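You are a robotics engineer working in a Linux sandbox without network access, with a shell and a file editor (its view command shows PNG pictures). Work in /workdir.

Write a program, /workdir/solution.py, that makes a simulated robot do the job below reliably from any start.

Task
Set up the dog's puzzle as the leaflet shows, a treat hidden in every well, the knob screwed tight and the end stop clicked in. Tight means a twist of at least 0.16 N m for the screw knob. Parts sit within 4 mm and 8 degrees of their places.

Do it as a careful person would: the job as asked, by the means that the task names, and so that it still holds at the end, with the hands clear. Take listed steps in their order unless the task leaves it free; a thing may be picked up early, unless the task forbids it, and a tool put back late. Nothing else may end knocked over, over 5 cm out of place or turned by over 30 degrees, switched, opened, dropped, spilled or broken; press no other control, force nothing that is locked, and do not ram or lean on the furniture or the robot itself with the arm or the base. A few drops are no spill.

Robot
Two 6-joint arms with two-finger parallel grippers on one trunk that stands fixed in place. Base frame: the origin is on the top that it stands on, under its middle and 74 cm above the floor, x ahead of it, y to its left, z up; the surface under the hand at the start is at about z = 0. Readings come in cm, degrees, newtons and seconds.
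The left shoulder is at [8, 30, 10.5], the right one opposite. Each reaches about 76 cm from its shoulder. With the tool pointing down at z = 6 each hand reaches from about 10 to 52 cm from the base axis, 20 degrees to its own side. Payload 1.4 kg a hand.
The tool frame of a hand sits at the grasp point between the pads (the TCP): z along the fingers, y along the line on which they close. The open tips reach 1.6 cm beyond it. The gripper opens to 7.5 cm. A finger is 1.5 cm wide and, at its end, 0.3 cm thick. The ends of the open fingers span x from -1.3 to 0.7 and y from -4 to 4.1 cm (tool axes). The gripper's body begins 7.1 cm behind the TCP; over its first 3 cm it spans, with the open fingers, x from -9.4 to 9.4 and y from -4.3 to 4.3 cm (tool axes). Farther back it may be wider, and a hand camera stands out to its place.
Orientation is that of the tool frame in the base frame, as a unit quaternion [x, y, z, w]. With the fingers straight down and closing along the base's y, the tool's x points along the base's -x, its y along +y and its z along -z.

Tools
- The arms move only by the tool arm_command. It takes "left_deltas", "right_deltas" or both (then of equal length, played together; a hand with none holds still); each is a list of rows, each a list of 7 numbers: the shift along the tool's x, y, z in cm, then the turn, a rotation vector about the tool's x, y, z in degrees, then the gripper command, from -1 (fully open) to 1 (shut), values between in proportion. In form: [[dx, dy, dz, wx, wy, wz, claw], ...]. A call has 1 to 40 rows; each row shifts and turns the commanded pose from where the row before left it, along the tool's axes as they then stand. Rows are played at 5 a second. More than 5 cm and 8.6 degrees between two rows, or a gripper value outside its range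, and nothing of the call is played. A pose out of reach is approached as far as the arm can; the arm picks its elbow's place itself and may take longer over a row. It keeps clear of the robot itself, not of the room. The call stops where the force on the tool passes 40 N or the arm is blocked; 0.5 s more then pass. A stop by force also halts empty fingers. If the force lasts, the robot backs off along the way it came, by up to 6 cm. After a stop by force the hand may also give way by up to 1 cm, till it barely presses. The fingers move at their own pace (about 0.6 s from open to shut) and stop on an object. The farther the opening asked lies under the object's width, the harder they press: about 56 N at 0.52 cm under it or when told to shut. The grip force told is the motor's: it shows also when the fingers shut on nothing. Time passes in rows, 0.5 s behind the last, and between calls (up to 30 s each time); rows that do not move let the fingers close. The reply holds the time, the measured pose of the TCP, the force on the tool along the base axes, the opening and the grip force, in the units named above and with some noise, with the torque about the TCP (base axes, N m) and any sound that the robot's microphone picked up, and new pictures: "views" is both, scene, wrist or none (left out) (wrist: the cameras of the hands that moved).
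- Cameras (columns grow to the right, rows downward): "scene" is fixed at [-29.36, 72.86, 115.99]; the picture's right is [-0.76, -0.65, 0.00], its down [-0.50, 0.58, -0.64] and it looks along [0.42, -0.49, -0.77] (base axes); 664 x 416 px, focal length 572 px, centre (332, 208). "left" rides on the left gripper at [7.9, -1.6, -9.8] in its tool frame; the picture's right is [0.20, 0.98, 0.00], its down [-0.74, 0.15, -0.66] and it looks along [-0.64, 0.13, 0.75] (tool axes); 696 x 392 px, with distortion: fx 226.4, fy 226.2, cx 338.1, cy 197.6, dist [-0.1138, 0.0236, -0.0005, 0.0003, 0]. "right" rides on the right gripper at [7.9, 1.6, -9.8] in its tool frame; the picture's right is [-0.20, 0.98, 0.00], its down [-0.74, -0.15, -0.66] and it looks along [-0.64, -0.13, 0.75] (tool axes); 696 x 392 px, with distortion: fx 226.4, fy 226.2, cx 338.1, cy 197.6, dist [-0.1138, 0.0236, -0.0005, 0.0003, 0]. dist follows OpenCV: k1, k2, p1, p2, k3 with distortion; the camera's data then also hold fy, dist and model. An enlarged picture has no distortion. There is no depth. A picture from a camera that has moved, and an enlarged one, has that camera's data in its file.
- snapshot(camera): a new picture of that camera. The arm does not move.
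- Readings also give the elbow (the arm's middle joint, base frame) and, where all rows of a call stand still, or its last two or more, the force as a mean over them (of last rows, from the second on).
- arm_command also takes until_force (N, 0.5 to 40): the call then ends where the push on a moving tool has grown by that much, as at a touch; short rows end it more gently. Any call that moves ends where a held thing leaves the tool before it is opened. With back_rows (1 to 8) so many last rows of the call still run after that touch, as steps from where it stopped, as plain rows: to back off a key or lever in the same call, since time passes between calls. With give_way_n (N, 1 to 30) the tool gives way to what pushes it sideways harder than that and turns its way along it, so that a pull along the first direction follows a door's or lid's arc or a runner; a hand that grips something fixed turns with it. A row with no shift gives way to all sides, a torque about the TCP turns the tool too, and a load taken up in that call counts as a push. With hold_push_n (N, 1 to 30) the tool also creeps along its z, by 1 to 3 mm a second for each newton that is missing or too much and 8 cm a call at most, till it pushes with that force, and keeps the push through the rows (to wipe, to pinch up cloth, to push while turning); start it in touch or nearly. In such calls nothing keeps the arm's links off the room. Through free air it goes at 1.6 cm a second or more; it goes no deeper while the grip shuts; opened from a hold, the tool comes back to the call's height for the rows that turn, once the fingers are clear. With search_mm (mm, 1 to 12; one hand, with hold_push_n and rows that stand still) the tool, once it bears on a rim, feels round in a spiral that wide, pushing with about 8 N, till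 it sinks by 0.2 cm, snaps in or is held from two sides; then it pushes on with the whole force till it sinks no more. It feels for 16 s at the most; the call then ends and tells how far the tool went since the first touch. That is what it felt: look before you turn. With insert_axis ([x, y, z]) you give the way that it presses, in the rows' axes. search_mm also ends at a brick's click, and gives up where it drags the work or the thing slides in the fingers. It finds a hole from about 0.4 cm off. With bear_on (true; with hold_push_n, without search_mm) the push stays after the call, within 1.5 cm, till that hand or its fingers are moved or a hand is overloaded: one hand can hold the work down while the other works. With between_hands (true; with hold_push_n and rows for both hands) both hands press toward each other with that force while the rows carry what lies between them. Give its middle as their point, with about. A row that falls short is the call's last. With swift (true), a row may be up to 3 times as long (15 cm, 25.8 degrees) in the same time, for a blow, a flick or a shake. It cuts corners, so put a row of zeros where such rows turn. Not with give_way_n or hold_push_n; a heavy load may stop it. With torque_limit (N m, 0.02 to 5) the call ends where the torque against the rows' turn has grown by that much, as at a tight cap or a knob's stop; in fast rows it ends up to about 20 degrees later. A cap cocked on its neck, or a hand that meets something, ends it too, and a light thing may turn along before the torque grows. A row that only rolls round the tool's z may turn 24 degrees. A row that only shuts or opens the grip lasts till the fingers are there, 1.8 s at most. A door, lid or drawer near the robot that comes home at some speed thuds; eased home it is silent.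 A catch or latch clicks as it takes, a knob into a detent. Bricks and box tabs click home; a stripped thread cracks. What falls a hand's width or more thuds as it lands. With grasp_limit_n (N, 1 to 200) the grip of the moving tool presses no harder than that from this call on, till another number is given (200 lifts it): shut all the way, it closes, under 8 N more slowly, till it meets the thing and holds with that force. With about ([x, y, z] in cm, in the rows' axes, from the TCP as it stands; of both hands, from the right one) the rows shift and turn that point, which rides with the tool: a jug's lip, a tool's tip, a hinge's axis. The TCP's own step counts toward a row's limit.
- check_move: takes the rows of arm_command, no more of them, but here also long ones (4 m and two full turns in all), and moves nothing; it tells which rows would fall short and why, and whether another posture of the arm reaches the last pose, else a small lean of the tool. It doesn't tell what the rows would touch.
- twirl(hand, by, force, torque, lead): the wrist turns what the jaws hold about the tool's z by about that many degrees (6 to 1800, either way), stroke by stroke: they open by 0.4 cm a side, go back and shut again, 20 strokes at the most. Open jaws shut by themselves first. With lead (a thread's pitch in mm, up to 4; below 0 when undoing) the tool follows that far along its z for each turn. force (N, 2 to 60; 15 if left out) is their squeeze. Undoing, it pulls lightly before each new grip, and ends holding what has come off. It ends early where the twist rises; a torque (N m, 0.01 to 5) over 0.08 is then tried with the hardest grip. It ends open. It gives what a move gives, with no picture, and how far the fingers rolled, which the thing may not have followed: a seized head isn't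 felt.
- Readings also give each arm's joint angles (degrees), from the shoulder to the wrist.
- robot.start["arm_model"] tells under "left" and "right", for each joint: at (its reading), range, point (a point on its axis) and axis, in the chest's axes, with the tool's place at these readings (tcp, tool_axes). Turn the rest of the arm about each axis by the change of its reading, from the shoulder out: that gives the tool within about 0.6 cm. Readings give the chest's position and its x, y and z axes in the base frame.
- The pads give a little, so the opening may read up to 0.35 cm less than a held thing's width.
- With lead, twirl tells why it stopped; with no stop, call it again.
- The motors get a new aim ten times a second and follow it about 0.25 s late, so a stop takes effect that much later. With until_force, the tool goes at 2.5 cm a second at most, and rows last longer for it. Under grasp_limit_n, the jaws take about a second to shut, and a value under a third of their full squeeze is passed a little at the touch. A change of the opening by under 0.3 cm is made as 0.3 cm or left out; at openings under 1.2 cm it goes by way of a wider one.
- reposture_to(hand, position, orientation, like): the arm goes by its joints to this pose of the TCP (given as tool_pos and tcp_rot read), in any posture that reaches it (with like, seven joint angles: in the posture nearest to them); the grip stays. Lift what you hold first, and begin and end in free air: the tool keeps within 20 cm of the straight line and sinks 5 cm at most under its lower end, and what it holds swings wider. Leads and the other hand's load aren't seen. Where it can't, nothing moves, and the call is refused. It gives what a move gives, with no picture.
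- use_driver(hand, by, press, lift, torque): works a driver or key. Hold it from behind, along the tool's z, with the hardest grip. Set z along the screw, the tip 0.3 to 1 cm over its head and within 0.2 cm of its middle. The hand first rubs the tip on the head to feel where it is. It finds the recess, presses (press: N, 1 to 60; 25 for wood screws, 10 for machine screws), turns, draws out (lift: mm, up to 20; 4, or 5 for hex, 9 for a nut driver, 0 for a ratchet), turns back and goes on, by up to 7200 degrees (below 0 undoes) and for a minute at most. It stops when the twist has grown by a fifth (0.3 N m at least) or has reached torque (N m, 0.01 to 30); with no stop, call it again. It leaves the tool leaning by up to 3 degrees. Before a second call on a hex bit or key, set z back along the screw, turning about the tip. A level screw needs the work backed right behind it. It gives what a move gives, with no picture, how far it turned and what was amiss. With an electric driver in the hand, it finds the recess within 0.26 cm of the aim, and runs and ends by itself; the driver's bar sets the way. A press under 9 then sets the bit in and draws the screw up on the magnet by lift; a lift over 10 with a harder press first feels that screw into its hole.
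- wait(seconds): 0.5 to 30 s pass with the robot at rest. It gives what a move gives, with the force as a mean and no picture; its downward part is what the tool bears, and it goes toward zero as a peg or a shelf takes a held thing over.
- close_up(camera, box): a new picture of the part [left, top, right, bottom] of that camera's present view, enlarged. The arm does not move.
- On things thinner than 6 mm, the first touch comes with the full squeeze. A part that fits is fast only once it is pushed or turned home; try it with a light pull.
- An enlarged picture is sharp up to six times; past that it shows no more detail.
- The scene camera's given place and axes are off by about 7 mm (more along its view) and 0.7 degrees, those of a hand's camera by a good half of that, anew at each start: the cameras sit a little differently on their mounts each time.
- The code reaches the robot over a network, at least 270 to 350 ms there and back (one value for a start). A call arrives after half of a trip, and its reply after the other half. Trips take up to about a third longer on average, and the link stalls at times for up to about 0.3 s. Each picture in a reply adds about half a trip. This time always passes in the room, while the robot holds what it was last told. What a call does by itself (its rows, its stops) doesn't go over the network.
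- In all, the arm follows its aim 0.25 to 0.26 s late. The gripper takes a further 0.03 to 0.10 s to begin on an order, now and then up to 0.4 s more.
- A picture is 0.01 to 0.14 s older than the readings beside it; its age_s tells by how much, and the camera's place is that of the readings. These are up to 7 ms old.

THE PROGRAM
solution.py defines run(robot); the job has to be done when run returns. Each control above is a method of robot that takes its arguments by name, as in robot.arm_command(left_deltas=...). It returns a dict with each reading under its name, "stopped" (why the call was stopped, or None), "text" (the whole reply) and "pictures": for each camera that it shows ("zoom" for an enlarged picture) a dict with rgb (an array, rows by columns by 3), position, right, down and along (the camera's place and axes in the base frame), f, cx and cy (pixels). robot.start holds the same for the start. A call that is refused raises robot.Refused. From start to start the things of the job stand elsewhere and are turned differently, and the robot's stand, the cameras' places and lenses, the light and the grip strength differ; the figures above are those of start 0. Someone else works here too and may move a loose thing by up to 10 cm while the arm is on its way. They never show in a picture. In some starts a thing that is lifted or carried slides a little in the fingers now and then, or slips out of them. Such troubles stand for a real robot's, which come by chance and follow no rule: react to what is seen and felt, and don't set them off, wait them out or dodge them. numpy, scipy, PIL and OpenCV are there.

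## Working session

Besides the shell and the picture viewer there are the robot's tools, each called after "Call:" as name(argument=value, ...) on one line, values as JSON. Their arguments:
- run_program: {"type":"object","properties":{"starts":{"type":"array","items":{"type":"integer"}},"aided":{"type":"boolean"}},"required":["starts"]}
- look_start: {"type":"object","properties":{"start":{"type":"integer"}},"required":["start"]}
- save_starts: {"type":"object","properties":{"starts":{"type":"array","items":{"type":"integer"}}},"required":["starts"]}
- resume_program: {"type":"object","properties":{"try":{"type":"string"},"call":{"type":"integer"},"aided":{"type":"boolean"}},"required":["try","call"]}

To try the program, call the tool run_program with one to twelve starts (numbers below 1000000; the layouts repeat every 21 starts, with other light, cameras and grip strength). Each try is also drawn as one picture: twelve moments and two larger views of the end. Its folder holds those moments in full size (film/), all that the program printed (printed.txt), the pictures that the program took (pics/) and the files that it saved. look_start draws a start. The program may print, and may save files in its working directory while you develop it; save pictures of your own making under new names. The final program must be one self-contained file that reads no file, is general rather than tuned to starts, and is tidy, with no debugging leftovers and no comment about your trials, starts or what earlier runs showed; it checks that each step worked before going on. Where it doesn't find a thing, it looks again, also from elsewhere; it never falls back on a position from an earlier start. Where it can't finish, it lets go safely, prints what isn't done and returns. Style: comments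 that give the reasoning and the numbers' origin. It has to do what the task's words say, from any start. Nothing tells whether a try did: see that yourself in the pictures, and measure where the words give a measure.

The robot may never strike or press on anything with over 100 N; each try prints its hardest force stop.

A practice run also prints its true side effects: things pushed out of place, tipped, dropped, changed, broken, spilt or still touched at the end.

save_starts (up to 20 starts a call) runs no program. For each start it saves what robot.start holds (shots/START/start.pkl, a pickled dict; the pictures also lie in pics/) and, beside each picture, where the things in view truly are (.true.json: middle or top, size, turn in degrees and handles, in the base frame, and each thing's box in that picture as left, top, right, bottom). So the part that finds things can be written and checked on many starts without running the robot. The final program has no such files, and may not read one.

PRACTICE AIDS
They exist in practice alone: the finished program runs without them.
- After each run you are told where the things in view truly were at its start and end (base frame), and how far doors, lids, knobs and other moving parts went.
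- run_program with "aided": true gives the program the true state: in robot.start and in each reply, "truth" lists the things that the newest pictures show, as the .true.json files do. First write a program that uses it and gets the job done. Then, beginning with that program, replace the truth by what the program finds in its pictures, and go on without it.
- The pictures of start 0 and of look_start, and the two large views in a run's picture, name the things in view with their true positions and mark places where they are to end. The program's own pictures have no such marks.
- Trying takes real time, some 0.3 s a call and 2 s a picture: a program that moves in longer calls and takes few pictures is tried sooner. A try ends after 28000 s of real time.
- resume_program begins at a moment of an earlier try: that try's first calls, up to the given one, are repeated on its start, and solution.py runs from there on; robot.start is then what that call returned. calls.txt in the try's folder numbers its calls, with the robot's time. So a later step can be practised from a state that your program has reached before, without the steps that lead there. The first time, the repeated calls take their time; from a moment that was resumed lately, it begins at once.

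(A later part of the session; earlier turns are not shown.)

```bash
cd /workdir && cat src/e_world.py
```

```text
# ---------------------------------------------------------------------------
# What is where: the board, the loose parts, and what the hands must keep clear of.
# ---------------------------------------------------------------------------

@dataclass(eq=False)
class Thing:
    """A part that was seen: where, how well its shape matched, and from how far."""

    part: Part
    pose: np.ndarray
    quality: float = 1.0
    distance: float = 0.0

    @property
    def middle(self):
        return apply(self.pose, [0, 0, self.part.height / 2])

    def pieces(self, T=np.eye(4)):
        return [apply(T @ self.pose, piece) for piece in self.part.pieces]


def board_features():
    edges = circle_edges(0.78, TOP, STOP_HOLE, 'dark', 20) + circle_edges(0.54, TOP, PEG_HOLE, 'dark', 16)
    for well in DISC_WELLS + SLIDE_WELLS:
        edges += circle_edges(WELL_RADIUS, TOP, well, 'dark')
    for colour, well in RING_WELLS.items():
        edges += circle_edges(2.94, TOP + 0.02, well, colour)
    for s in (-1, 1):
        edges += line_edges((-19, 10 * s, TOP), (19, 10 * s, TOP), (0, s, 0), 'wood')
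        edges += line_edges((19 * s, -10, TOP), (19 * s, 10, TOP), (s, 0, 0), 'wood')
    return edges


class Grid:
    """Square cells over the table; the first index goes with x."""

    LOW, HIGH = np.array([-20.0, -90.0]), np.array([80.0, 90.0])

    def __init__(self, cell):
        self.cell = cell
        self.shape = tuple(np.round((self.HIGH - self.LOW) / cell).astype(int))
        x, y = np.meshgrid(*(low + cell * np.arange(n) for low, n in zip(self.LOW, self.shape)), indexing='ij')
        self.points = np.stack([x, y, 0 * x], -1)

    def index(self, P):
        k = np.clip(np.round((P[..., :2] - self.LOW) / self.cell).astype(int), 0, np.array(self.shape) - 1)
        return k[..., 0], k[..., 1]

    def paint(self, image, corners, value):
        corners = np.round(8 * (corners[:, 1::-1] - self.LOW[::-1]) / self.cell).astype(np.int32)
        cv2.fillConvexPoly(image, cv2.convexHull(corners), float(value), shift=3)

    def disc(self, radius):
        k = np.arange(-round(radius / self.cell), round(radius / self.cell) + 1)
        return (np.hypot(*np.meshgrid(k, k)) <= k[-1] + 0.3).astype(np.uint8)

    def opened(self, mask, radius):
        return cv2.morphologyEx(mask.astype(np.uint8), cv2.MORPH_OPEN, self.disc(radius))


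COARSE, FINE = Grid(0.5), Grid(0.25)


class Heights:
    """How high things stand over the table, with their outlines widened by each margin."""

    MARGINS = (0.25, 0.6, 1.2, 2.0)

    def __init__(self, heights):
        self.widened = [cv2.dilate(heights, FINE.disc(margin)) for margin in self.MARGINS]

    def room(self, points, level):
        return (points[:, 2] - self.widened[level][FINE.index(points)]).min()


class World:
    FEATURES = board_features()

    def __init__(self):
        self.calibration = Calibration()
        self.loose = []    # things in the base frame
        self.placed = []   # things in the board's frame
        # For each cell of the table: was it ever seen bare, and what covers it in the best view?
        self.bare = np.zeros(COARSE.shape, bool)
        self.cover = {name: np.zeros(COARSE.shape, bool) for name in ('wood', 'white', 'red')}
        self.seen_from = np.full(COARSE.shape, np.inf)

    @property
    def board(self):
        return self.calibration.board

    def board_edges(self, view, T, held=None):
        """The board's edges that show: on its far sides, and behind nothing."""
        edges = self.FEATURES
        near_side = ((inv(T)[:3, 3] - edges.point) * edges.out).sum(1) > -0.5
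        edges = edges[~((edges.colour == 'wood') & near_side)]
        pieces = [apply(T, piece) for piece in FITTINGS] + view.blocked
        pieces += [piece for thing in self.placed if thing.part is not TREAT for piece in thing.pieces(T)]
        pieces += held.pieces(inv(view.mount)) if held else []
        return edges[~covered(apply(T, edges.point), pieces, 0.01)]

    def search_board(self, view, doubt):
        """Look for a wooden rectangle amid table, then tell its ends apart by the wells. `doubt` is
        how far off (cm) the view's own pose may put it."""
        points = COARSE.points[::2, ::2] + [0, 0, TOP]
        uv = view.project(points)
        evidence = (view.read(view.maps['wood'], uv) - view.read(view.maps['table'], uv)) * view.sees(points)
        x, y = np.meshgrid(np.arange(-25.0, 26), np.arange(-25.0, 26), indexing='ij')
        best = (-np.inf,)
        for yaw in range(0, 180, 4):
            outside = (np.abs(np.stack([x, y], -1) @ rz(yaw)[:2, :2]) - [19, 10]).max(-1)
            kernel = np.where(outside < 0, 1.0, -1.5 * ((outside > 1) & (outside < 4)))
            score = cv2.filter2D(evidence, -1, kernel, borderType=cv2.BORDER_CONSTANT)
            score[(np.abs(points[..., :2] - [30, 0]) > [22, 45]).any(-1)] = -np.inf
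            best = max(best, (score.max(), yaw, *points.reshape(-1, 3)[score.argmax(), :2]))
        prior = spread(doubt, doubt, 0.3 * doubt, doubt, doubt, 4)
        fits = []
        for yaw in (best[1], best[1] - 180):
            T = inv(view.pose) @ pose(rz(yaw), [*best[2:], 0])
            edges_of = partial(self.board_edges, view, held=view.arm and view.arm.held)
            fits.append(fit_pose(view, edges_of, T, prior, coarse_pose(view, edges_of, T, prior)))
        worse, fit = sorted(fits, key=lambda f: f.count)
        if fit.count < 70 or fit.share < 0.4 or fit.count < 1.3 * worse.count:
            return False
        middle = view.at_height(view.pixels(apply(fit.T, [0, 0, TOP])), TOP)
        self.calibration.reset_board(*middle[:2], yaw_of(view.pose @ fit.T), doubt)
        return True

    def see_board(self, view):
        """Fit the board in a hand's picture and learn from it. True if it was seen, False if it
        isn't where it should be, None if too little of it would show."""
        arm, calibration = view.arm, self.calibration
        predict = partial(calibration.board_seen, arm, view.q, view.sense)
        edges_of = partial(self.board_edges, view, held=arm.held)
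        T, H = predict()
        prior = 2 * H @ calibration.P @ H.T + spread(0.1, 0.1, 0.02, 0.05, 0.05, 0.2)
        fit = fit_pose(view, edges_of, T, prior, reaches=(5, 3, 2))
        if fit.expected < 70:
            return None
        if fit.share < 0.75:
            prior += spread(0.5, 0.5, 0, 0, 0, 1)
            fit = fit_pose(view, edges_of, T, prior, coarse_pose(view, edges_of, T, prior))
        if fit.share < 0.6 or fit.count < 45:
            return False
        if calibration.surprise(predict, fit) > 40:
            calibration.P[:3, :3] += spread(3, 3, 5)   # it has been moved
        calibration.update(predict, fit)
        arm.locate(view)
        return True

    def see_scene(self, view, parts):
        """Take in a picture of the scene camera, with its mounting error taken out by the board."""
        A = adjoint(inv(self.board) @ view.pose)
        prior = A @ spread(0.7, 0.7, 1.2, 0.7, 0.7, 0.7) @ A.T
        T, edges_of = inv(view.pose) @ self.board, partial(self.board_edges, view)
        fit = fit_pose(view, edges_of, T, prior, coarse_pose(view, edges_of, T, prior))
        if fit.share > 0.4:
            view.pose = self.board @ inv(fit.T)
            self.notice(view, parts)

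    def on_board(self, point):
        return (np.abs(apply(inv(self.board), point)[:2]) < [19, 10]).all()

    def note_table(self, view):
        distance = norm(COARSE.points - view.pose[:3, 3])
        uv = view.project(COARSE.points)
        seen = view.sees(COARSE.points) & (distance < 3.2 * view.pose[2, 3])
        # Specks of the table's colour also turn up in the leaflet's print.
        table = (seen & (view.read(view.maps['table'], uv) > 0.6)).astype(np.uint8)
        _, labels, sizes, _ = cv2.connectedComponentsWithStats(table, connectivity=4)
        self.bare |= (table > 0) & (sizes[labels, 4] * COARSE.cell ** 2 > 30)
        better = seen & (distance / view.pose[2, 3] < self.seen_from)
        self.seen_from[better] = distance[better] / view.pose[2, 3]
        for name, mask in self.cover.items():
            mask[better] = view.read(view.maps[name], uv)[better] > 0.5

    def tall(self):
        """The leaflet, the kibble box and whatever else stands at the back: wide stretches where
        the table has never been seen and that reach to its far edge."""
        mask = (~self.bare & (COARSE.points[..., 0] > 38)).astype(np.uint8)
        COARSE.paint(mask, apply(self.board, SLAB * 1.1), 0)
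        for thing in self.loose:
            if thing.quality > 0.75 and thing.part in (TREAT, DISC):
                COARSE.paint(mask, ring(thing.part.radius + 3, 0, thing.middle), 0)
        labels = cv2.connectedComponents(COARSE.opened(mask, 3.5))[1]
        core = np.isin(labels, labels[-1]) & (labels > 0)
        # Opening has rounded off the corners.
        return (cv2.dilate(core.astype(np.uint8), COARSE.disc(1.5)) & mask) > 0

    def sightings(self, view, parts):
        """Every blob of the picture that has the colour and the shape of one of these parts."""
        found = []
        for colour in {part.colour for part in parts}:
            mask = ((view.maps[colour] > 0.45) & view.free).astype(np.uint8)
            # Where two other colours meet, their mix makes thin lines of this one.
            mask = cv2.morphologyEx(mask, cv2.MORPH_OPEN, np.ones((3, 3), np.uint8))
            count, labels, boxes, centres = cv2.connectedComponentsWithStats(mask)
            for k in range(1, count):
                corners = np.array([boxes[k, :2], boxes[k, :2] + boxes[k, 2:4]])
                if boxes[k, 4] < 20:
                    continue
                window = window_round(view, corners, 6 + 0.5 * boxes[k, 2:4].max())
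                blob, band = grown(view, labels[window] == k, window)
                matches = [self.match(view, part, blob, band, window, centres[k])
                           for part in parts if part.colour == colour]
                best = max(matches, key=lambda thing: thing.quality if thing else 0)
                if best and best.quality > 0.55:
                    found.append(best)
        return found

    def floors(self, part, point):
        """What a part may lie on near a point: each floor's colour and the foot's height."""
        floors = [('table', 0.0)] + ([part.perch] if part.perch else [])
        return floors + [('wood', TOP)] * bool(self.on_board(point))

    def match(self, view, part, blob, band, window, centre):
        """The pose in which a part covers a blob best, or None if the size is all wrong."""
        distance = norm(view.at_height(centre, 1) - view.pose[:3, 3])
        best = None
        for rest, liking in part.rests:
            if liking < 1 and (distance > 45 or (best and best.quality > 0.8)):
                break
            for colour, floor in self.floors(part, view.at_height(centre, TOP + 0.3)):
                P = shift(z=floor) @ rest
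                P = shift(*view.at_height(centre, floor + 1)[:2] - apply(P, [0, 0, part.height / 2])[:2]) @ P
                drawn = sketch(view, part, inv(view.pose) @ P, window).sum()
                if not (0.3 * drawn < blob.sum() < 2 * drawn and -15 < P[0, 3] < 72 and abs(P[1, 3]) < 85):
                    continue
                # The floor's colour should surround it; a perch is narrow, so less of that will do.
                share = view.maps[colour][window][band].sum() / (band.sum() + 1)
                support = 0.7 + 0.3 * min(share / (0.4 if floor else 0.7), 1)
                middle = shift(*apply(P, [0, 0, part.height / 2]))
                period = part.period if liking == 1 else 360
                for yaw in np.linspace(0, period, int(period / 12) or 1, endpoint=False):
                    Q, quality = match_blob(view, part, blob, window, middle @ pose(rz(yaw)) @ inv(middle) @ P)
                    if not best or quality * liking * support > best.quality:
                        best = Thing(part, Q, quality * liking * support, distance / view.zoom)
        return best

    def notice(self, view, parts):
        """Bring the list of loose things up to date with a picture."""
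        self.note_table(view)
        found = self.sightings(view, parts)
        for old in [thing for thing in self.loose if thing.part in parts]:
            sight = view.pose[:3, 3] - old.middle
            again = [new for new in found if new.part.colour == old.part.colour
                     and norm(np.cross(new.middle - old.middle, unit(sight))) < 1.5 + 0.3 * old.part.radius]
            for new in again[:1]:
                if new.quality + 0.003 * (old.distance - new.distance) > old.quality - 0.1:
                    self.loose.remove(old)
                else:
                    found.remove(new)
            # From steeply above nothing hides it: if its colour isn't there, it has gone.
            if not again and unit(sight)[2] > 0.65 and norm(sight) < 60:
                colour = filled(view, old.part, old.pose)
                if colour is not None and colour < 0.15:
                    self.loose.remove(old)
        tall = self.tall()
        home = [thing.middle for thing in self.placed]
        for new in found:
            local = apply(inv(self.board), new.middle)
            in_well = new.part is TREAT and min(norm(local[:2] - well) for well in WELLS) < WELL_RADIUS
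            known = any(norm(local - middle) < 1.5 for middle in home)
            if not (in_well or known or tall[COARSE.index(new.middle)]):
                self.loose.append(new)

    def likeliest(self, part):
        """The things that may be this part, best first. Pictures on the leaflet match badly
        unless seen from afar, so near sightings count for more."""
        tall = self.tall()
        things = [t for t in self.loose if t.part is part and not tall[COARSE.index(t.middle)]]
        return sorted(things, key=lambda thing: 0.002 * thing.distance - thing.quality)

    def heights(self, without=None):
        """The height map of all but the arms and the thing `without`."""
        tall, hidden = self.tall(), ~self.bare
        # The leaflet leans back by over 20 degrees; the red box stands straight.
        heights = np.minimum(np.cumsum(tall, 0) * COARSE.cell * 2.6 + 1, 40) * tall
        heights[tall & (cv2.dilate(COARSE.opened(self.cover['red'] & hidden, 1), COARSE.disc(3)) > 0)] = 40
        for name, width, height in (('white', 1.5, TRAY_RIM), ('wood', 1.0, RACK_TOP)):
            mask = hidden & self.cover[name]
            if name == 'white':
                mask = cv2.morphologyEx(mask.astype(np.uint8), cv2.MORPH_CLOSE, COARSE.disc(1.5)) & hidden
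            heights = np.maximum(heights, height * COARSE.opened(mask, width))
        heights = cv2.resize(heights.astype(np.float32), FINE.shape[::-1], interpolation=cv2.INTER_NEAREST)
        if without:
            under = np.zeros_like(heights)
            FINE.paint(under, ring(without.part.radius + 1, 0, without.middle), 1)
            foot = apply(without.pose, without.part.corners)[:, 2].min()
            heights[under > 0] = np.minimum(heights[under > 0], max(foot, 0))
        pieces = [apply(self.board, piece) for piece in [SLAB, *FITTINGS]] + MAST
        pieces += [piece for thing in self.placed for piece in thing.pieces(self.board)]
        pieces += [piece for thing in self.loose if thing is not without and thing.quality > 0.62
                   for piece in thing.pieces()]
        stack = np.zeros_like(heights)
        for piece in sorted(pieces, key=lambda piece: piece[:, 2].max()):
            FINE.paint(stack, piece, piece[:, 2].max())
        return Heights(np.maximum(heights, stack))
```

```bash
cd /workdir && cat src/f_plan.py src/g_job.py
```

```text
# ---------------------------------------------------------------------------
# Planning: which hand takes a part and how, and the way there.
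# ---------------------------------------------------------------------------

# Grasps differ in yaw and in lean about the closing line, which leaves the pads upright.
# 18 degrees divide both the knob's flats and a half turn; leaning out adds 12 cm of reach.
YAWS = np.arange(0, 360, 18)
LEANS = (0, 12, 22, 30, -15, -30)


def grasp_pose(part, yaw, lean):
    """The tool's pose in a part's frame: the pads' middle on its axis, the tips at their height."""
    T = upright((0, 0, 0), yaw, lean)
    pad = apply(T, [-0.1, 0, 0.9])
    lowest = apply(T, [[FINGER[0][1], 0, TIP], [FINGER_FRONT, 0, TIP]])[:, 2].min()
    return shift(-pad[0], -pad[1], part.tips - lowest) @ T


def rise_over(part):
    """How far over its grasp the hand waits, with the tips well above the part."""
    return part.height - part.tips + 1.8


def folded(costs, part):
    """The costs of placing a part by each grasp, turned whichever way it looks the same."""
    steps = int(part.period // YAWS[1]) or 1
    return np.min([np.roll(costs, k, -1) for k in range(0, len(YAWS), steps)], 0)


@dataclass
class Plan:
    cost: float
    arm: Arm = None
    grasp: np.ndarray = None    # the tool in the part's frame
    halfway: np.ndarray = None  # where the part is set down for a new grasp, if it has to be


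class Planner:
    # The cost of a stance by the widest margin of the height map that it keeps.
    CROWDING = (6.0, 2.0, 0.4, 0.0)

    def __init__(self, world, arms):
        self.world, self.arms = world, arms

    def off_the_arms(self, arm, points):
        """The distance from the own arm's column and from the other, folded arm."""
        return min(norm(points[:, :2] - other.link.base[:2]).min() - (5.8 if other is arm else 9)
                   for other in self.arms)

    def cost(self, arm, T, gap, heights, rise):
        """How awkward a tool pose is; infinite if it or the pose `rise` above it can't be had.
        What is clear of a height map stays clear on the way straight up."""
        q = arm.solve(T, 3)
        high = None if q is None else arm.solve(shift(z=rise) @ T, 2)
        if high is None:
            return np.inf
        tips, body, links = arm.skin(q, gap)
        if self.off_the_arms(arm, np.vstack([tips, body])) < 0:
            return np.inf
        bulk = np.vstack([body, links])
        levels = [k for k in range(4) if heights.room(tips, k) > -0.05 and heights.room(bulk, min(k + 1, 3)) > 0.8]
        if not levels:
            return np.inf
        margin = np.min([q - arm.link.low, arm.link.high - q, high - arm.link.low, arm.link.high - high])
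        return self.CROWDING[levels[-1]] + (5 / margin) ** 2 + (q[4] / 30) ** 2 + (q[5] / 90) ** 2

    def costs(self, part, P, gap, heights, rise, wanted=None):
        """The cost of each arm, lean and yaw for a part at the pose P."""
        costs = np.full((2, len(LEANS), len(YAWS)), np.inf)
        if wanted is None:
            wanted = np.broadcast_to(YAWS % (part.flats or 1) == 0, costs.shape)
        for a, l, y in np.argwhere(wanted):
            T = P @ grasp_pose(part, YAWS[y], LEANS[l])
            costs[a, l, y] = self.cost(self.arms[a], T, gap, heights, rise) + (LEANS[l] / 25) ** 2
        return costs

    def stations(self, goal):
        """The poses that a held part has to take on the board, and how far it hovers above them."""
        poses = [goal.pose] if goal.entry is goal.pose else [goal.entry, goal.pose]
        if goal.part is TREAT:
            poses = [shift(*goal.spot, LIP_TOP)]   # the height map is too coarse for the wells
        if goal.part is KNOB:
            poses += [goal.pose @ pose(rz(turn)) for turn in (-45, 45)]
        return [self.world.board @ P for P in poses], max(goal.rims[0] + 1.5 - poses[0][2, 3], 1)

    def goal_costs(self, goal):
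        heights, part, costs = self.world.heights(), goal.part, None
        poses, rise = self.stations(goal)
        for P in poses:
            more = self.costs(part, P, part.width + 0.8, heights, rise, None if costs is None else costs < np.inf)
            costs = more if costs is None else np.maximum(costs, more)
        if part is KNOB:
            costs[:, 1:] = np.inf   # it is screwed about the tool's own axis
        return folded(costs, part)

    def pick_costs(self, thing):
        part = thing.part
        costs = self.costs(part, thing.pose, part.opening, self.world.heights(thing), rise_over(part))
        for a, l, y in np.argwhere(costs < np.inf):
            # Among equals, stay with the posture that the arm is in.
            T = thing.pose @ grasp_pose(part, YAWS[y], LEANS[l])
            costs[a, l, y] += 0.5 * min(norm(to_step(inv(self.arms[a].tool()) @ T)[3:]) / 20, 1)
        return costs

    def choose(self, part, costs, halfway=None, extra=0.0):
        a, l, y = np.unravel_index(costs.argmin(), costs.shape)
        return Plan(costs.min() + extra, self.arms[a], grasp_pose(part, YAWS[y], LEANS[l]), halfway)

    def free_spots(self, thing, arms):
        """Bare places on the table, the handiest for these arms first."""
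        heights = self.world.heights(thing).widened[0][::2, ::2]
        free = ((heights < 0.3) & self.world.bare).astype(np.uint8)
        room = cv2.distanceTransform(free, cv2.DIST_L2, 5) * COARSE.cell - thing.part.radius
        points = COARSE.points
        reaches = [norm(points[..., :2] - arm.link.base[:2]) for arm in arms]
        rank = sum(((reach - 30) / 10) ** 4 for reach in reaches) - np.minimum(room, 4)
        rank[(room < 1) | (points[..., 0] < 5) | (np.abs(points[..., 1]) > 55)] = np.inf
        while rank.min() < 40:
            spot = points.reshape(-1, 3)[rank.argmin()]
            rank[norm(points - spot) < 5] = np.inf
            yield spot

    def plan(self, thing, placing):
        """The best grasp for a thing, given the costs of placing it. If no grasp serves well at both
        ends, it is set down on the way, to be taken afresh by either hand."""
        part, picking = thing.part, self.pick_costs(thing)
        best = self.choose(part, picking + placing)
        if best.cost < picking.min() + placing.min() + 8 or picking.min() == np.inf:
            return best
        arms = [self.arms[costs.min((1, 2)).argmin()] for costs in (picking, placing)]
        heights = self.world.heights(thing)
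        wanted = np.broadcast_to(((picking < np.inf) | (placing < np.inf)).any(-1, keepdims=True), picking.shape)
        allowed = np.where(YAWS % (part.flats or 1) == 0, 0, np.inf)
        for count, spot in enumerate(self.free_spots(thing, arms)):
            there = self.costs(part, shift(*spot), part.opening, heights, rise_over(part), wanted)
            for k, yaw in enumerate(YAWS):
                by_grasp = np.roll(there, -k, -1) + allowed
                plan = self.choose(part, picking + by_grasp, pose(rz(yaw), spot), (by_grasp + placing).min() + 3)
                best = min(best, plan, key=lambda p: p.cost)
            if count >= (2 if best.cost < 25 else 8):
                break
        return best

    def points(self, arm, q):
        """The hand with its load, and the links behind it."""
        tips, body, links = arm.skin(q, arm.gap)
        load = [apply(arm.tool(q) @ arm.held.pose, arm.held.part.corners[::3])] if arm.held else []
        return np.vstack([tips, body, *load]), links

    def raised(self, arm, q, height):
        """Postures from q straight up, till all of the hand is at that height. Where the arm is
        stretched too far for that, it swings up about its shoulder."""
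        postures, T = [q], arm.tool(q)
        rise = height - self.points(arm, q)[0][:, 2].min()
        for z in between(np.zeros(1), np.array([rise]), 2.0) if rise > 0.1 else ():
            q = arm.solve(shift(z=z[0]) @ T, 1)
            if q is None:
                now = arm.tool(postures[-1])[:3, 3]
                swing = np.degrees((T[2, 3] + z[0] - now[2]) / norm((now - arm.link.base)[:2]))
                q = postures[-1] - swing * np.eye(6)[1]
            postures.append(q)
        return postures

    def tucked(self, arm, azimuth, lean=0):
        """The hand drawn in and high up, where it can swing over everything on the table."""
        return arm.link.joints(upright(arm.link.base * [1, 1, 0] + rz(azimuth) @ [24, 0, 15], azimuth, lean))

    def route(self, arm, goal, without=None):
        """Postures that lead up, across and down to the posture `goal`; None if there is no way."""
        heights = self.world.heights(without)

        def clear(q, level):
            hand, links = self.points(arm, q)
            return (heights.room(np.vstack([hand, links]), level) > 0.3 * level
                    and self.off_the_arms(arm, hand) > 0)

        first, last = self.tucked(arm, arm.q[0]), self.tucked(arm, goal[0])
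        detours = ([], [self.tucked(arm, (arm.q[0] + goal[0]) / 2)], [first], [last], [first, last])
        # Every loose part is lower than 4.7 cm, so a hand at 5.8 also clears one that was moved.
        for level, vias, height in itertools.product((3, 2, 1), detours, (5.8, 9.2, 12.5)):
            up, down = self.raised(arm, arm.q, height), self.raised(arm, goal, height)
            corners = [up[-1], *vias, down[-1]]
            across = [q for a, b in zip(corners, corners[1:]) for q in between(a, b, 5)]
            if all(clear(q, level) for q in across):
                # The arm trails its command, so it pauses at the corners.
                return up[1:] + up[1:][-1:] + across + (down[::-1] if len(down) > 1 else [])
        return None


# ---------------------------------------------------------------------------
# The job: look round, then fetch, fit and check each part in the leaflet's order.
# ---------------------------------------------------------------------------

class Setback(Exception):
    """A step went wrong in a way that a fresh look and another try may put right."""


class Job:
    def __init__(self, robot):
        self.robot = robot
        self.world = World()
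        self.arms = [Arm(robot, name, self.world.calibration) for name in ('left', 'right')]
        self.planner = Planner(self.world, self.arms)
        self.done = {}   # each finished goal's thing

    # Moving

    def follow(self, arm, postures, **options):
        if postures is None:
            raise Setback('no way for the arm')
        stopped = arm.follow(postures, **options)
        if stopped:
            raise Setback(stopped)

    def go(self, arm, q, **options):
        """Travel to a posture, with the other arm out of the way."""
        self.park(self.arms[arm is self.arms[0]])
        self.follow(arm, None if q is None else self.planner.route(arm, q), **options)

    def park(self, arm):
        q = self.planner.tucked(arm, -90 * arm.link.sign)
        if np.abs(arm.q - q).max() > 5:
            self.follow(arm, self.planner.route(arm, q))

    def align(self, arm, T, within):
        """Go straight to a tool pose, and correct what the joints' friction leaves."""
        for _ in range(4):
            self.follow(arm, arm.line(T))
            if norm((arm.tool() - T)[:2, 3]) < within:
                break

    # Looking round

    def wanted(self):
        return list({goal.part for goal in GOALS if goal not in self.done})

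    def sweep(self, arm):
        """Pictures all round the arm's foot and farther out, with the hand drawn in and high."""
        views = []
        stances = [(azimuth, 26, 15, 25) for azimuth in (0, 45, 90)]
        stances += [(azimuth, 20, 11, -8) for azimuth in (100, 45, -5, -50)] + [(-45, 26, 15, 25)]
        for azimuth, reach, height, lean in stances:
            azimuth *= -arm.link.sign
            T = upright(arm.link.base * [1, 1, 0] + rz(azimuth) @ [reach, 0, height], azimuth, lean)
            self.follow(arm, between(arm.q, arm.link.joints(T), 6), rest=2, views='wrist')
            views.append(arm.view(arm.reply['pictures'][arm.name]))
        self.follow(arm, between(arm.q, self.planner.tucked(arm, -90 * arm.link.sign), 6))
        return views

    def look_round(self):
        world = self.world
        views = [view for arm in self.arms for view in self.sweep(arm)]
        views.sort(key=lambda view: -(view.maps['wood'][:250] * view.free[:250]).sum())
        if not any(world.search_board(view, 2.0) for view in views):
            raise Setback("the board isn't to be seen")
        views.sort(key=lambda view: -view.sees(apply(world.board, world.FEATURES.point)).sum())
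        for view in views:
            world.see_board(view.arm.locate(view))
        for view in views:
            world.notice(view.arm.locate(view), self.wanted())

    def calibrate(self, arm):
        """Look at the board from the postures at which the arm's errors are least known."""
        world, calibration = self.world, self.world.calibration
        heights, features, postures = world.heights(), apply(world.board, world.FEATURES.point[::4]), []
        for x, y, roll, lean in itertools.product(range(-30, 31, 6), (-6, 4), (-70, 0, 70), (0, 20)):
            spot = apply(world.board, [x, y, 12.5])
            T = upright(spot, bearing(spot - arm.link.base) + roll, lean)
            if self.planner.cost(arm, T, arm.gap, heights, 1) < 4:
                seen = apply(inv(T @ arm.mount), features)
                if (arm.lens.shows(arm.lens.pixels(seen)) & ~covered(seen, arm.lens.blocked)).mean() > 0.35:
                    postures.append(arm.solve(T))

        def doubt(q):
            H = calibration.board_seen(arm, q, arm.sense)[1]
            return np.linalg.slogdet(H @ calibration.P @ H.T + spread(0.03, 0.03, 0.03, 0.1, 0.1, 0.1))[1]

        for _ in range(min(4, len(postures))):
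            q = postures.pop(int(np.argmax([doubt(q) for q in postures])))
            self.go(arm, q, rest=2)
            self.look(arm)

    def look(self, arm):
        """A picture from where the hand is, for the board's place and the loose parts'."""
        view = arm.view()
        if self.world.see_board(view) is False and self.world.search_board(view, 0.5):
            self.world.see_board(view)
        if not arm.held:
            self.world.notice(view, self.wanted())
        return view

    def begin(self):
        for arm in self.arms:
            arm.lens.blocked = arm.view(self.robot.start['pictures'][arm.name]).blocked
            arm.find_fingers(arm.view(self.robot.start['pictures'][arm.name]))
        self.look_round()
        for arm in self.arms:
            self.calibrate(arm)

    # Fetching

    def examine(self, arm, thing):
        """Measure a loose thing from just above it; None if it isn't there."""
        world, part = self.world, thing.part
        self.look(arm)
        near = [other for other in world.likeliest(part) if norm(other.middle - thing.middle) < 1 + part.radius]
        if not near:
            return None
        thing = near[0]
        view = arm.close_up(apply(thing.pose, part.corners))
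        prior = spread(0.3, 0.3, 0.5, 0.3, 0.3, 10 if part.period else 0.1)
        turns = (0, 90) if part in SLIDES.values() else (0,)
        fit = max((measure(view, part, thing.pose @ pose(rz(turn)), prior) for turn in turns), key=lambda f: f.share)
        if fit.share < 0.6 or fit.count < 20:
            world.loose.remove(thing)
            return None
        P = view.pose @ fit.T
        floor = min((z for _, z in world.floors(part, P[:3, 3])), key=lambda z: abs(z - P[2, 3]))
        P = blend(view, fit, pose(rz(yaw_of(P)), [*P[:2, 3], floor]), spread(1, 1, 0.08, 0.01, 0.01, 10))[0]
        thing.pose, thing.quality, thing.distance = P, 1.0, 0.0
        return thing

    def choose(self, goal):
        """The loose thing to fetch for a goal, and the plan for it."""
        things = self.world.likeliest(goal.part)
        if not things:
            self.look_round()
            things = self.world.likeliest(goal.part)
        if not things:
            raise Setback("it isn't to be seen")
        placing = self.planner.goal_costs(goal)
        if goal.part is TREAT:
            things.sort(key=lambda thing: min((self.planner.pick_costs(thing) + placing).min(), 50) - 10 * thing.quality)
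        return things[0], placing

    def fetch(self, goal):
        """Take up the part for a goal. Returns the plan by which it was taken."""
        part = goal.part
        thing, placing = self.choose(goal)
        looked = False
        for _ in range(4):
            plan = self.planner.plan(thing, placing)
            if plan.cost == np.inf:
                raise Setback('no hand can take it there')
            arm, T = plan.arm, thing.pose @ plan.grasp
            above = shift(z=rise_over(part)) @ T
            step = to_step(inv(arm.tool()) @ above)
            if looked and norm(step[:3]) < 1.5 and norm(step[3:]) < 15:
                break
            arm.claw = arm.claw_for(part.opening)
            self.go(arm, arm.solve(above if looked else shift(z=0.8) @ above) , rest=2)
            thing, looked = self.examine(arm, thing), True
            if thing is None:
                raise Setback("it isn't where it was")
        else:
            raise Setback("it won't stay put")
        self.align(arm, shift(z=rise_over(part) - 1.2) @ T, 0.12)
        self.follow(arm, arm.line(T, 0.7))
        arm.grip(0, part.squeeze)
        self.world.loose.remove(thing)
        if abs(arm.gap - part.width) > 0.45:
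            raise Setback("it isn't between the fingers")
        # The pads have drawn it to their middle.
        H = inv(arm.tool()) @ thing.pose
        turned_by = pose(rz(yaw_of(inv(H) @ inv(plan.grasp)))) if part.flats else np.eye(4)
        H = H @ turned_by
        arm.held = Thing(part, shift(y=-H[1, 3]) @ H)
        self.follow(arm, arm.line(shift(z=rise_over(part)) @ T, 1.0))
        return plan

    # Fitting

    def held_pose(self, arm):
        return arm.tool() @ arm.held.pose

    def tool_for(self, arm, P, foot):
        """The tool's pose that puts the held part over the pose P with its foot at this height."""
        return shift(z=foot - P[2, 3]) @ P @ inv(arm.held.pose)

    def check_hold(self, arm, P):
        """Measure how the part lies in the fingers, and the board beneath, in one close-up."""
        part, now = arm.held.part, self.held_pose(arm)
        view = arm.close_up(np.vstack([apply(now, part.corners), apply(P, ring(max(part.radius, 3.5), 0))]))
        self.world.see_board(view)
        tool = view.pose @ inv(view.mount)
        now = tool @ arm.held.pose
        # Between the pads it can only slide along them and swing about the closing line.
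        A = adjoint(inv(arm.held.pose) @ shift(z=0.9))
        twist = spread(0, 0, 0, 0, 0, 2 if part.period else 0.1)
        firm = A @ spread(0.1, 0.04, 0.08, 0.3, 0.5, 0.3) @ A.T + twist
        slipped = A @ spread(0.4, 0.05, 0.4, 0.5, 7, 0.5) @ A.T + twist
        fit = measure(view, part, now, slipped, arm.gap)
        if fit.share < 0.5 or fit.count < 15:
            return False
        now, surprise = blend(view, fit, now, firm)
        if surprise > 16:
            now = blend(view, fit, tool @ arm.held.pose, slipped)[0]
        arm.held.pose = inv(tool) @ now
        return True

    def turn_for(self, arm, goal):
        """Of the turns at which the held part looks the same, the handiest for its goal."""
        part, heights = goal.part, self.world.heights()
        poses, rise = self.planner.stations(goal)
        turns = [pose(rz(yaw)) for yaw in np.arange(0, 360, part.period or 12)]
        costs = [max(self.planner.cost(arm, P @ turn @ inv(arm.held.pose), part.width + 0.8, heights, rise)
                     for P in poses) for turn in turns]
        if min(costs) == np.inf:
            raise Setback("this grasp can't reach its place")
        return turns[int(np.argmin(costs))]

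    def sink(self, arm, P, foot):
        """Lower the held part to a height; how far above it the part has come to rest."""
        self.follow(arm, arm.line(self.tool_for(arm, P, foot), 0.35), free=False)
        return self.held_pose(arm)[2, 3] - foot

    def press(self, arm, force, rows=5, **options):
        down = [float(v) for v in -arm.tool()[2, :3]]
        reply, _ = arm.command(arm.still(rows), hold_push_n=force, insert_axis=down, **options)
        arm.lose_aim()
        return reply

    def pass_rim(self, arm, P, rim, floor):
        """Get the held part's foot past a rim."""
        self.align(arm, self.tool_for(arm, P, rim + 0.35), 0.05)
        self.sink(arm, P, max(rim - 0.6, floor - 0.1))
        if self.held_pose(arm)[2, 3] > rim - 0.3:
            self.press(arm, 6, search_mm=4)
        return self.held_pose(arm)[2, 3] < rim - 0.3

    def release(self, arm):
        part, P = arm.held.part, self.held_pose(arm)
        arm.grip(arm.gap + (0.5 if part is TREAT else 1.0))
        arm.held = None
        self.rise(arm, max(rise_over(part), 7.5 - arm.tool()[2, 3]))
        return Thing(part, P)

    def rise(self, arm, height):
        postures = self.planner.raised(arm, arm.q, self.planner.points(arm, arm.q)[0][:, 2].min() + height)
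        self.follow(arm, postures[1:], rest=2)

    def set_down(self, arm, P):
        self.go(arm, arm.solve(self.tool_for(arm, P, 1.5)))
        self.sink(arm, P, -0.1)
        self.world.loose.append(self.release(arm))

    def fit(self, arm, goal):
        world, part = self.world, goal.part
        turn = self.turn_for(arm, goal)
        hover = LIP_TOP + 1 if part is TREAT else goal.rims[0] + 1.5
        self.go(arm, arm.solve(self.tool_for(arm, world.board @ goal.entry @ turn, hover)), rest=2)
        self.look(arm)
        if not self.check_hold(arm, world.board @ goal.entry):
            raise Setback("it doesn't show in the fingers")
        P = world.board @ goal.entry @ turn
        if part is KNOB:
            self.align(arm, self.tool_for(arm, P, POST_TIP + 0.35), 0.04)
            self.sink(arm, P, POST_TIP - 0.4)
            for _ in range(3):
                reply = self.robot.twirl(hand=arm.name, by=1500, force=20, torque=0.25, lead=1.25)
                arm.take(reply)
                if reply['stopped']:
                    break
            arm.lose_aim()
        else:
            for rim in goal.rims:
                if not self.pass_rim(arm, P, rim, goal.foot):
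                    raise Setback("it won't go in")
                P = shift(*(self.held_pose(arm) - P)[:2, 3] * 0.5) @ P
            if part is END_STOP:
                self.press(arm, 25, rows=10)
            else:
                self.sink(arm, P, goal.foot + (0.45 if part is TREAT else -0.1))
        if part in SLIDES.values():
            end = world.board @ shift(x=-0.2) @ goal.pose @ turn
            self.follow(arm, arm.line(self.tool_for(arm, end, TOP), 0.6), free=False)
        self.release(arm)
        self.done[goal] = Thing(part, goal.pose @ turn)
        world.placed.append(self.done[goal])
        self.inspect(arm, goal)

    def inspect(self, arm, goal):
        part = goal.part
        P = self.world.board @ self.done[goal].pose
        view = arm.close_up(np.vstack([apply(P, part.corners), apply(P, ring(3.5, 0))]))
        self.world.see_board(view)
        P = self.world.board @ self.done[goal].pose
        fit = measure(view, part, P, spread(0.2, 0.2, 0.3, 2, 2, 5 if part.period else 0.1))
        return fit

    def finish(self, goal):
        for _ in range(3):
            plan = self.fetch(goal)
            if plan.halfway is None:
                return self.fit(plan.arm, goal)
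            self.set_down(plan.arm, plan.halfway)


def run(robot):
    job = Job(robot)
    job.begin()
    for goal in GOALS:
        job.finish(goal)
    for arm in job.arms:
        job.park(arm)
```

```bash
cd /workdir && cat exp/trace.py exp/some.py exp/which.py tools/build.sh tools/dev.py tools/replay.py tmp/t4.py
```

```text
# ---- development only: tracing by monkeypatch ----
import time as _time, traceback as _tb, os as _os
np.set_printoptions(suppress=True, linewidth=200, precision=2)
_LOG = open('dbg.txt', 'w'); _ST = {'n': 0, 'R': None, 'job': None, 'img': 0}
def _now():
    L = _ST['R'].log if _ST['R'] else []
    t = next((r['time'] for n, k, r in L[::-1] if r and 'time' in r), 0)
    return '[%d %.0f]' % (sum(n != 'note' for n, k, r in L) - 1, t)
def log(*a): print(_now(), *a, file=_LOG, flush=True)
def _wrap(owner, name, after=None, before=None):
    f = getattr(owner, name) if owner else globals()[name]
    def g(*a, **k):
        if before: before(*a, **k)
        r = f(*a, **k)
        if after: after(r, *a, **k)
        return r
    if owner: setattr(owner, name, g)
    else: globals()[name] = g
def _truth(part, P):
    for n, k, r in _ST['R'].log[::-1]:
        if r and r.get('truth'):
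            c = [t for t in r['truth'] if part.name in t['name'] and 'centre' in t]
            if not c: return None
            m = apply(P, [0, 0, part.height / 2]); t = min(c, key=lambda t: norm(m - t['centre']))
            return (m - t['centre']).round(2), round(float(wrap(yaw_of(P) - t['yaw'], part.period)), 1) if part.period else 0, t['tilt']
def _pic(view, edges, T, tag, more=None):
    im = np.ascontiguousarray(view.rgb.astype(np.uint8))
    for e, t, c in [(edges, T, (255, 0, 255))] + (more or []):
        for u in view.pixels(apply(t, e.point)): cv2.circle(im, (int(u[0] + .5), int(u[1] + .5)), 1, c, -1)
    cv2.putText(im, _now() + tag, (4, 14), 0, .5, (255, 0, 0), 1)
    _os.makedirs('dbg', exist_ok=True); _ST['img'] += 1
    cv2.imwrite('dbg/%03d.jpg' % _ST['img'], im[..., ::-1], [cv2.IMWRITE_JPEG_QUALITY, 85]); return _ST['img']
def _after_measure(fit, view, part, P, prior, gap=None):
    n = _pic(view, part_edges(view, part, fit.T, gap), fit.T, ' %s %.2f' % (part.name, fit.share))
    if view.arm: _ST['R'].note('measure', part=PARTS.index(part), P=P, prior=prior, gap=gap, pose=view.pose, mount=view.mount, vgap=view.gap, white=view.white, T=fit.T, board=_ST['job'].world.board)
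    log('    measure #%d' % n, part.name, '%d/%d' % (fit.count, fit.expected), 'step', to_step(inv(P) @ view.pose @ fit.T), 'z %.2f' % (view.pose @ fit.T)[2, 3], 'vs truth', _truth(part, view.pose @ fit.T))
_wrap(None, 'measure', _after_measure)
_wrap(None, 'blend', lambda r, view, fit, P, prior: log('    blend', to_step(inv(P) @ r[0]), 'surprise %.1f' % r[1]))
def _before_update(cal, predict, fit):
    log('    update %d/%d surprise %.1f' % (fit.count, fit.expected, cal.surprise(predict, fit)), to_step(inv(predict()[0]) @ fit.T))
_wrap(Calibration, 'update', before=_before_update)
_wrap(World, 'see_board', lambda r, w, v: None if r else log('    see_board', r))
_wrap(World, 'search_board', lambda r, w, v, d: log('  search_board', r, w.calibration.x[:3]))
def _things(job):
    w = job.world; log('board', w.calibration.x[:3])
    for t in sorted(w.loose, key=lambda t: t.part.name): log('   loose', t.part.name, t.pose[:3, 3].round(1), '%.0f q%.2f d%.0f' % (yaw_of(t.pose), t.quality, t.distance), 'lean %.0f' % lean_of(t.pose), 'TALL' * int(w.tall()[COARSE.index(t.middle)]))
    h = w.heights().widened[0]; _os.makedirs('dbg', exist_ok=True); _ST['img'] += 1
    im = cv2.applyColorMap(np.clip(np.sqrt(h) * 70, 0, 255).astype(np.uint8), cv2.COLORMAP_JET)
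    im[cv2.resize((~w.bare).astype(np.uint8), h.shape[::-1], interpolation=0) * (h == 0) > 0] = 90
    cv2.imwrite('dbg/%03d.jpg' % _ST['img'], im[::-1, ::-1]); log('map #%d' % _ST['img'])
_wrap(Job, 'begin', lambda r, job: _things(job))
_wrap(Planner, 'plan', lambda p, pl, thing, placing: log('  plan', thing.part.name, thing.pose[:3, 3].round(1), p.arm.name, 'cost %.1f lean %.0f' % (p.cost, -np.degrees(np.arcsin(p.grasp[2, 0]))), None if p.halfway is None else p.halfway[:2, 3]))
_wrap(Job, 'finish', before=lambda job, goal: log('GOAL', goal.name))
_wrap(Job, 'align', lambda r, job, arm, T, within: log('    align', (arm.tool() - T)[:3, 3]))
def _force(arm): return np.array(arm.reply.get(arm.name + '_mean force', arm.reply[arm.name + '_contact_force'])).round(0)
_wrap(Job, 'sink', lambda r, job, arm, P, foot: log('    sink to %.2f left %.2f' % (foot, r), 'off', (job.held_pose(arm) - P)[:2, 3], 'F', _force(arm), 'gap', arm.gap))
_wrap(Job, 'press', lambda r, job, arm, *a, **k: log('    press', a, k, 'foot', apply(inv(job.world.board), job.held_pose(arm)[:3, 3]), _force(arm)))
_wrap(Job, 'release', before=lambda job, arm: log('    release at', apply(inv(job.world.board), job.held_pose(arm)[:3, 3]), _force(arm)))
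_wrap(Arm, 'grip', lambda r, arm, *a, **k: log('    grip', a, 'gap', arm.gap, 'force', arm.reply[arm.name + '_grasp_force']))
def _said(r, arm, reply):
    keys = set(reply) | {'pictures'}
    extra = [l for l in reply.get('text', '').split('\n') if l.strip() and l.split(':')[0].strip() not in keys]
    odd = {k: v for k, v in reply.items() if not k.startswith(('left', 'right', 'chest')) and k not in ('time', 'text', 'pictures', 'truth', 'arm_model') and v}
    if extra or odd: log('    SAID', odd, ' | '.join(extra)[:500])
_wrap(Arm, 'take', _said)
_wrap(Setback, '__init__', before=lambda s, *a: log('SETBACK', *a))
_wrap(Job, '__init__', lambda r, job, robot: _ST.update(job=job))
_run = run
def run(robot):
    R = _ST['R'] = Rec(robot); t0 = _time.process_time()
    try: _run(R)
    except Exception: log(_tb.format_exc()); print(_tb.format_exc()[-300:])
    log('END cpu %.0f' % (_time.process_time() - t0)); R.save()
def _run(robot):
    job = Job(robot); job.begin()
    for goal in [GOALS[i] for i in SOME]:
        try: job.finish(goal)
        except Setback:
            for arm in job.arms:
                if arm.held or arm.gap < 2:
                    arm.held = None; arm.grip(arm.gap + 1.5); job.rise(arm, 4)
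    for arm in job.arms: job.park(arm)
SOME=[0,3,5,8,11,12,13,14,15,16,17]
#!/bin/bash
# build.sh [experiment file]: concatenates the sources (and recorder + experiment) into solution.py
cd /workdir
if [ -z "$1" ]; then cat src/*.py > solution.py; else cat src/*.py exp/rec.py "$@" > solution.py; fi
python3 -m py_compile solution.py
import sys,glob,types
sys.path[:0]=['/workdir/tools','/workdir/exp']
from logio import *
_src=''.join(open(f).read() for f in sorted(glob.glob('/workdir/src/*.py')))
open('/workdir/tmp/sol_dev.py','w').write(_src)
sys.path.insert(0,'/workdir/tmp')
import sol_dev as S
from sol_dev import *
np.set_printoptions(suppress=True,linewidth=170,precision=3)
def draw(view,edges,T,k=1,col=(255,0,255),im=None):
    if im is None: im=cv2.resize(view.rgb.astype(np.uint8),None,fx=k,fy=k,interpolation=cv2.INTER_CUBIC)
    for u in view.pixels(apply(T,edges.point)):
        cv2.circle(im,(int((u[0]+.5)*k),int((u[1]+.5)*k)),1 if k>2 else 0,col,-1)
    return im
def sheet(ims,cols,out='/workdir/tmp/a.png'):
    h=max(i.shape[0] for i in ims);w=max(i.shape[1] for i in ims)
    M=np.zeros((h*((len(ims)+cols-1)//cols),w*cols,3),np.uint8)
    for n,i in enumerate(ims): M[n//cols*h:n//cols*h+i.shape[0],n%cols*w:n%cols*w+i.shape[1]]=i
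    cv2.imwrite(out,M[...,::-1])
def zooms(run):
    """(note, View with true pose) for each noted close-up"""
    L=load(run); out=[]
    for i,(n,k,r) in enumerate(L):
        if n=='note' and i+1<len(L) and L[i+1][0]=='close_up':
            v=View(unpack(L[i+1][2]['pictures']['zoom']),k.get('white'))
            if 'pose' in k: v.pose=k['pose']
            v.box=L[i+1][1]['box']; out.append((k,v))
    return out
def label(im,t):
    im=np.ascontiguousarray(im.astype(np.uint8)); cv2.putText(im,t,(4,14),0,.5,(255,0,0),1); return im
from dev import *
import types
def views_of(run,upto=None):
    """calibrated views of a run's log"""
    L=load(run); fix=lambda r:dict(r,pictures={k:unpack(p) for k,p in (r.get('pictures') or {}).items()})
    st=fix(L[0][2]); W=World(); R=types.SimpleNamespace(start=st); arms={n:Arm(R,n,W.calibration) for n in('left','right')}
    for n,a in arms.items(): a.find_fingers(a.view(st['pictures'][n]))
    truth=[]; V=[]; scenes=[]
    for n,k,r in L[:upto]:
        if n=='note': continue
        r=fix(r)
        for t in r.get('truth') or []:
            if 'centre' in t and not any(t['name']==u['name'] and norm(np.subtract(t['centre'],u['centre']))<.3 for u in truth): truth.append(t)
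        if n=='start': continue
        for name,a in arms.items():
            if name+'_deltas' in k: a.take(r)
            if name in r['pictures']: V.append(a.view(r['pictures'][name]))
        if 'scene' in r['pictures']: scenes.append(View(r['pictures']['scene']))
    b=[t for t in truth if 'board' in t['name']]
    if b: W.calibration.reset_board(*b[0]['centre'][:2],b[0]['yaw'],.05)
    else: any(W.search_board(v,2) for v in scenes+V)
    for v in sorted(V,key=lambda v:-v.sees(apply(W.board,W.FEATURES.point)).sum()): W.see_board(v.arm.locate(v))
    for v in V: v.arm.locate(v)
    return W,arms,V,scenes,truth
def measures(run):
    """(number, part, view, note) for each traced measure()"""
    L=load(run); out=[]; pic=None; n=1
    for name,k,r in L:
        if r and r.get('pictures'): pic=list(r['pictures'].values())[-1]; truth=r.get('truth')
        if name=='note' and k['tag']=='measure':
            v=View(unpack(pic),k['white']); v.pose=k['pose']; v.mount=k['mount']; v.gap=k['vgap']
            v.blocked=[apply(inv(v.mount),p) for p in fingers(v.gap)+hand_body(v.gap)]
            n+=1; out.append((k.get('n',n),PARTS[k['part']],v,dict(k,truth=truth)))
    return out
def overlay(v,part,T,gap,k=2,pad=25,reach=5):
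    e=part_edges(v,part,T,gap); uv,nrm=edge_pixels(v,e,T); off,good=find_edges(v,e,uv,nrm,reach)
    im=cv2.resize(np.clip(v.rgb*1.15,0,255).astype(np.uint8),None,fx=k,fy=k,interpolation=cv2.INTER_CUBIC)
    for u,n_,o,g in zip(uv,nrm,off,good):
        a=((u+.5)*k).astype(int); b=((u+n_*o*1+.5)*k).astype(int)
        cv2.circle(im,tuple(map(int,a)),1,(255,0,255) if g else (255,0,0),-1)
        if g: cv2.circle(im,tuple(map(int,b)),1,(0,255,0),-1)
    lo=np.clip(uv.min(0)-pad,0,v.size).astype(int)*k; hi=np.clip(uv.max(0)+pad,0,v.size).astype(int)*k
    return im[lo[1]:hi[1],lo[0]:hi[0]]
import sys,time; sys.path[:0]=['/workdir/tools','/workdir/tmp']
from replay import *
ims=[]; want=list(map(int,sys.argv[2:]))
for n,part,v,k in measures(sys.argv[1]):
    if n in want:
        f=measure(v,part,k['P'],k['prior'],k['gap']); print(n,part.name,f.count,f.expected,to_step(inv(k['P'])@v.pose@f.T))
        ims.append(label(overlay(v,part,f.T,k['gap']),str(n)))
sheet(ims,3)
```

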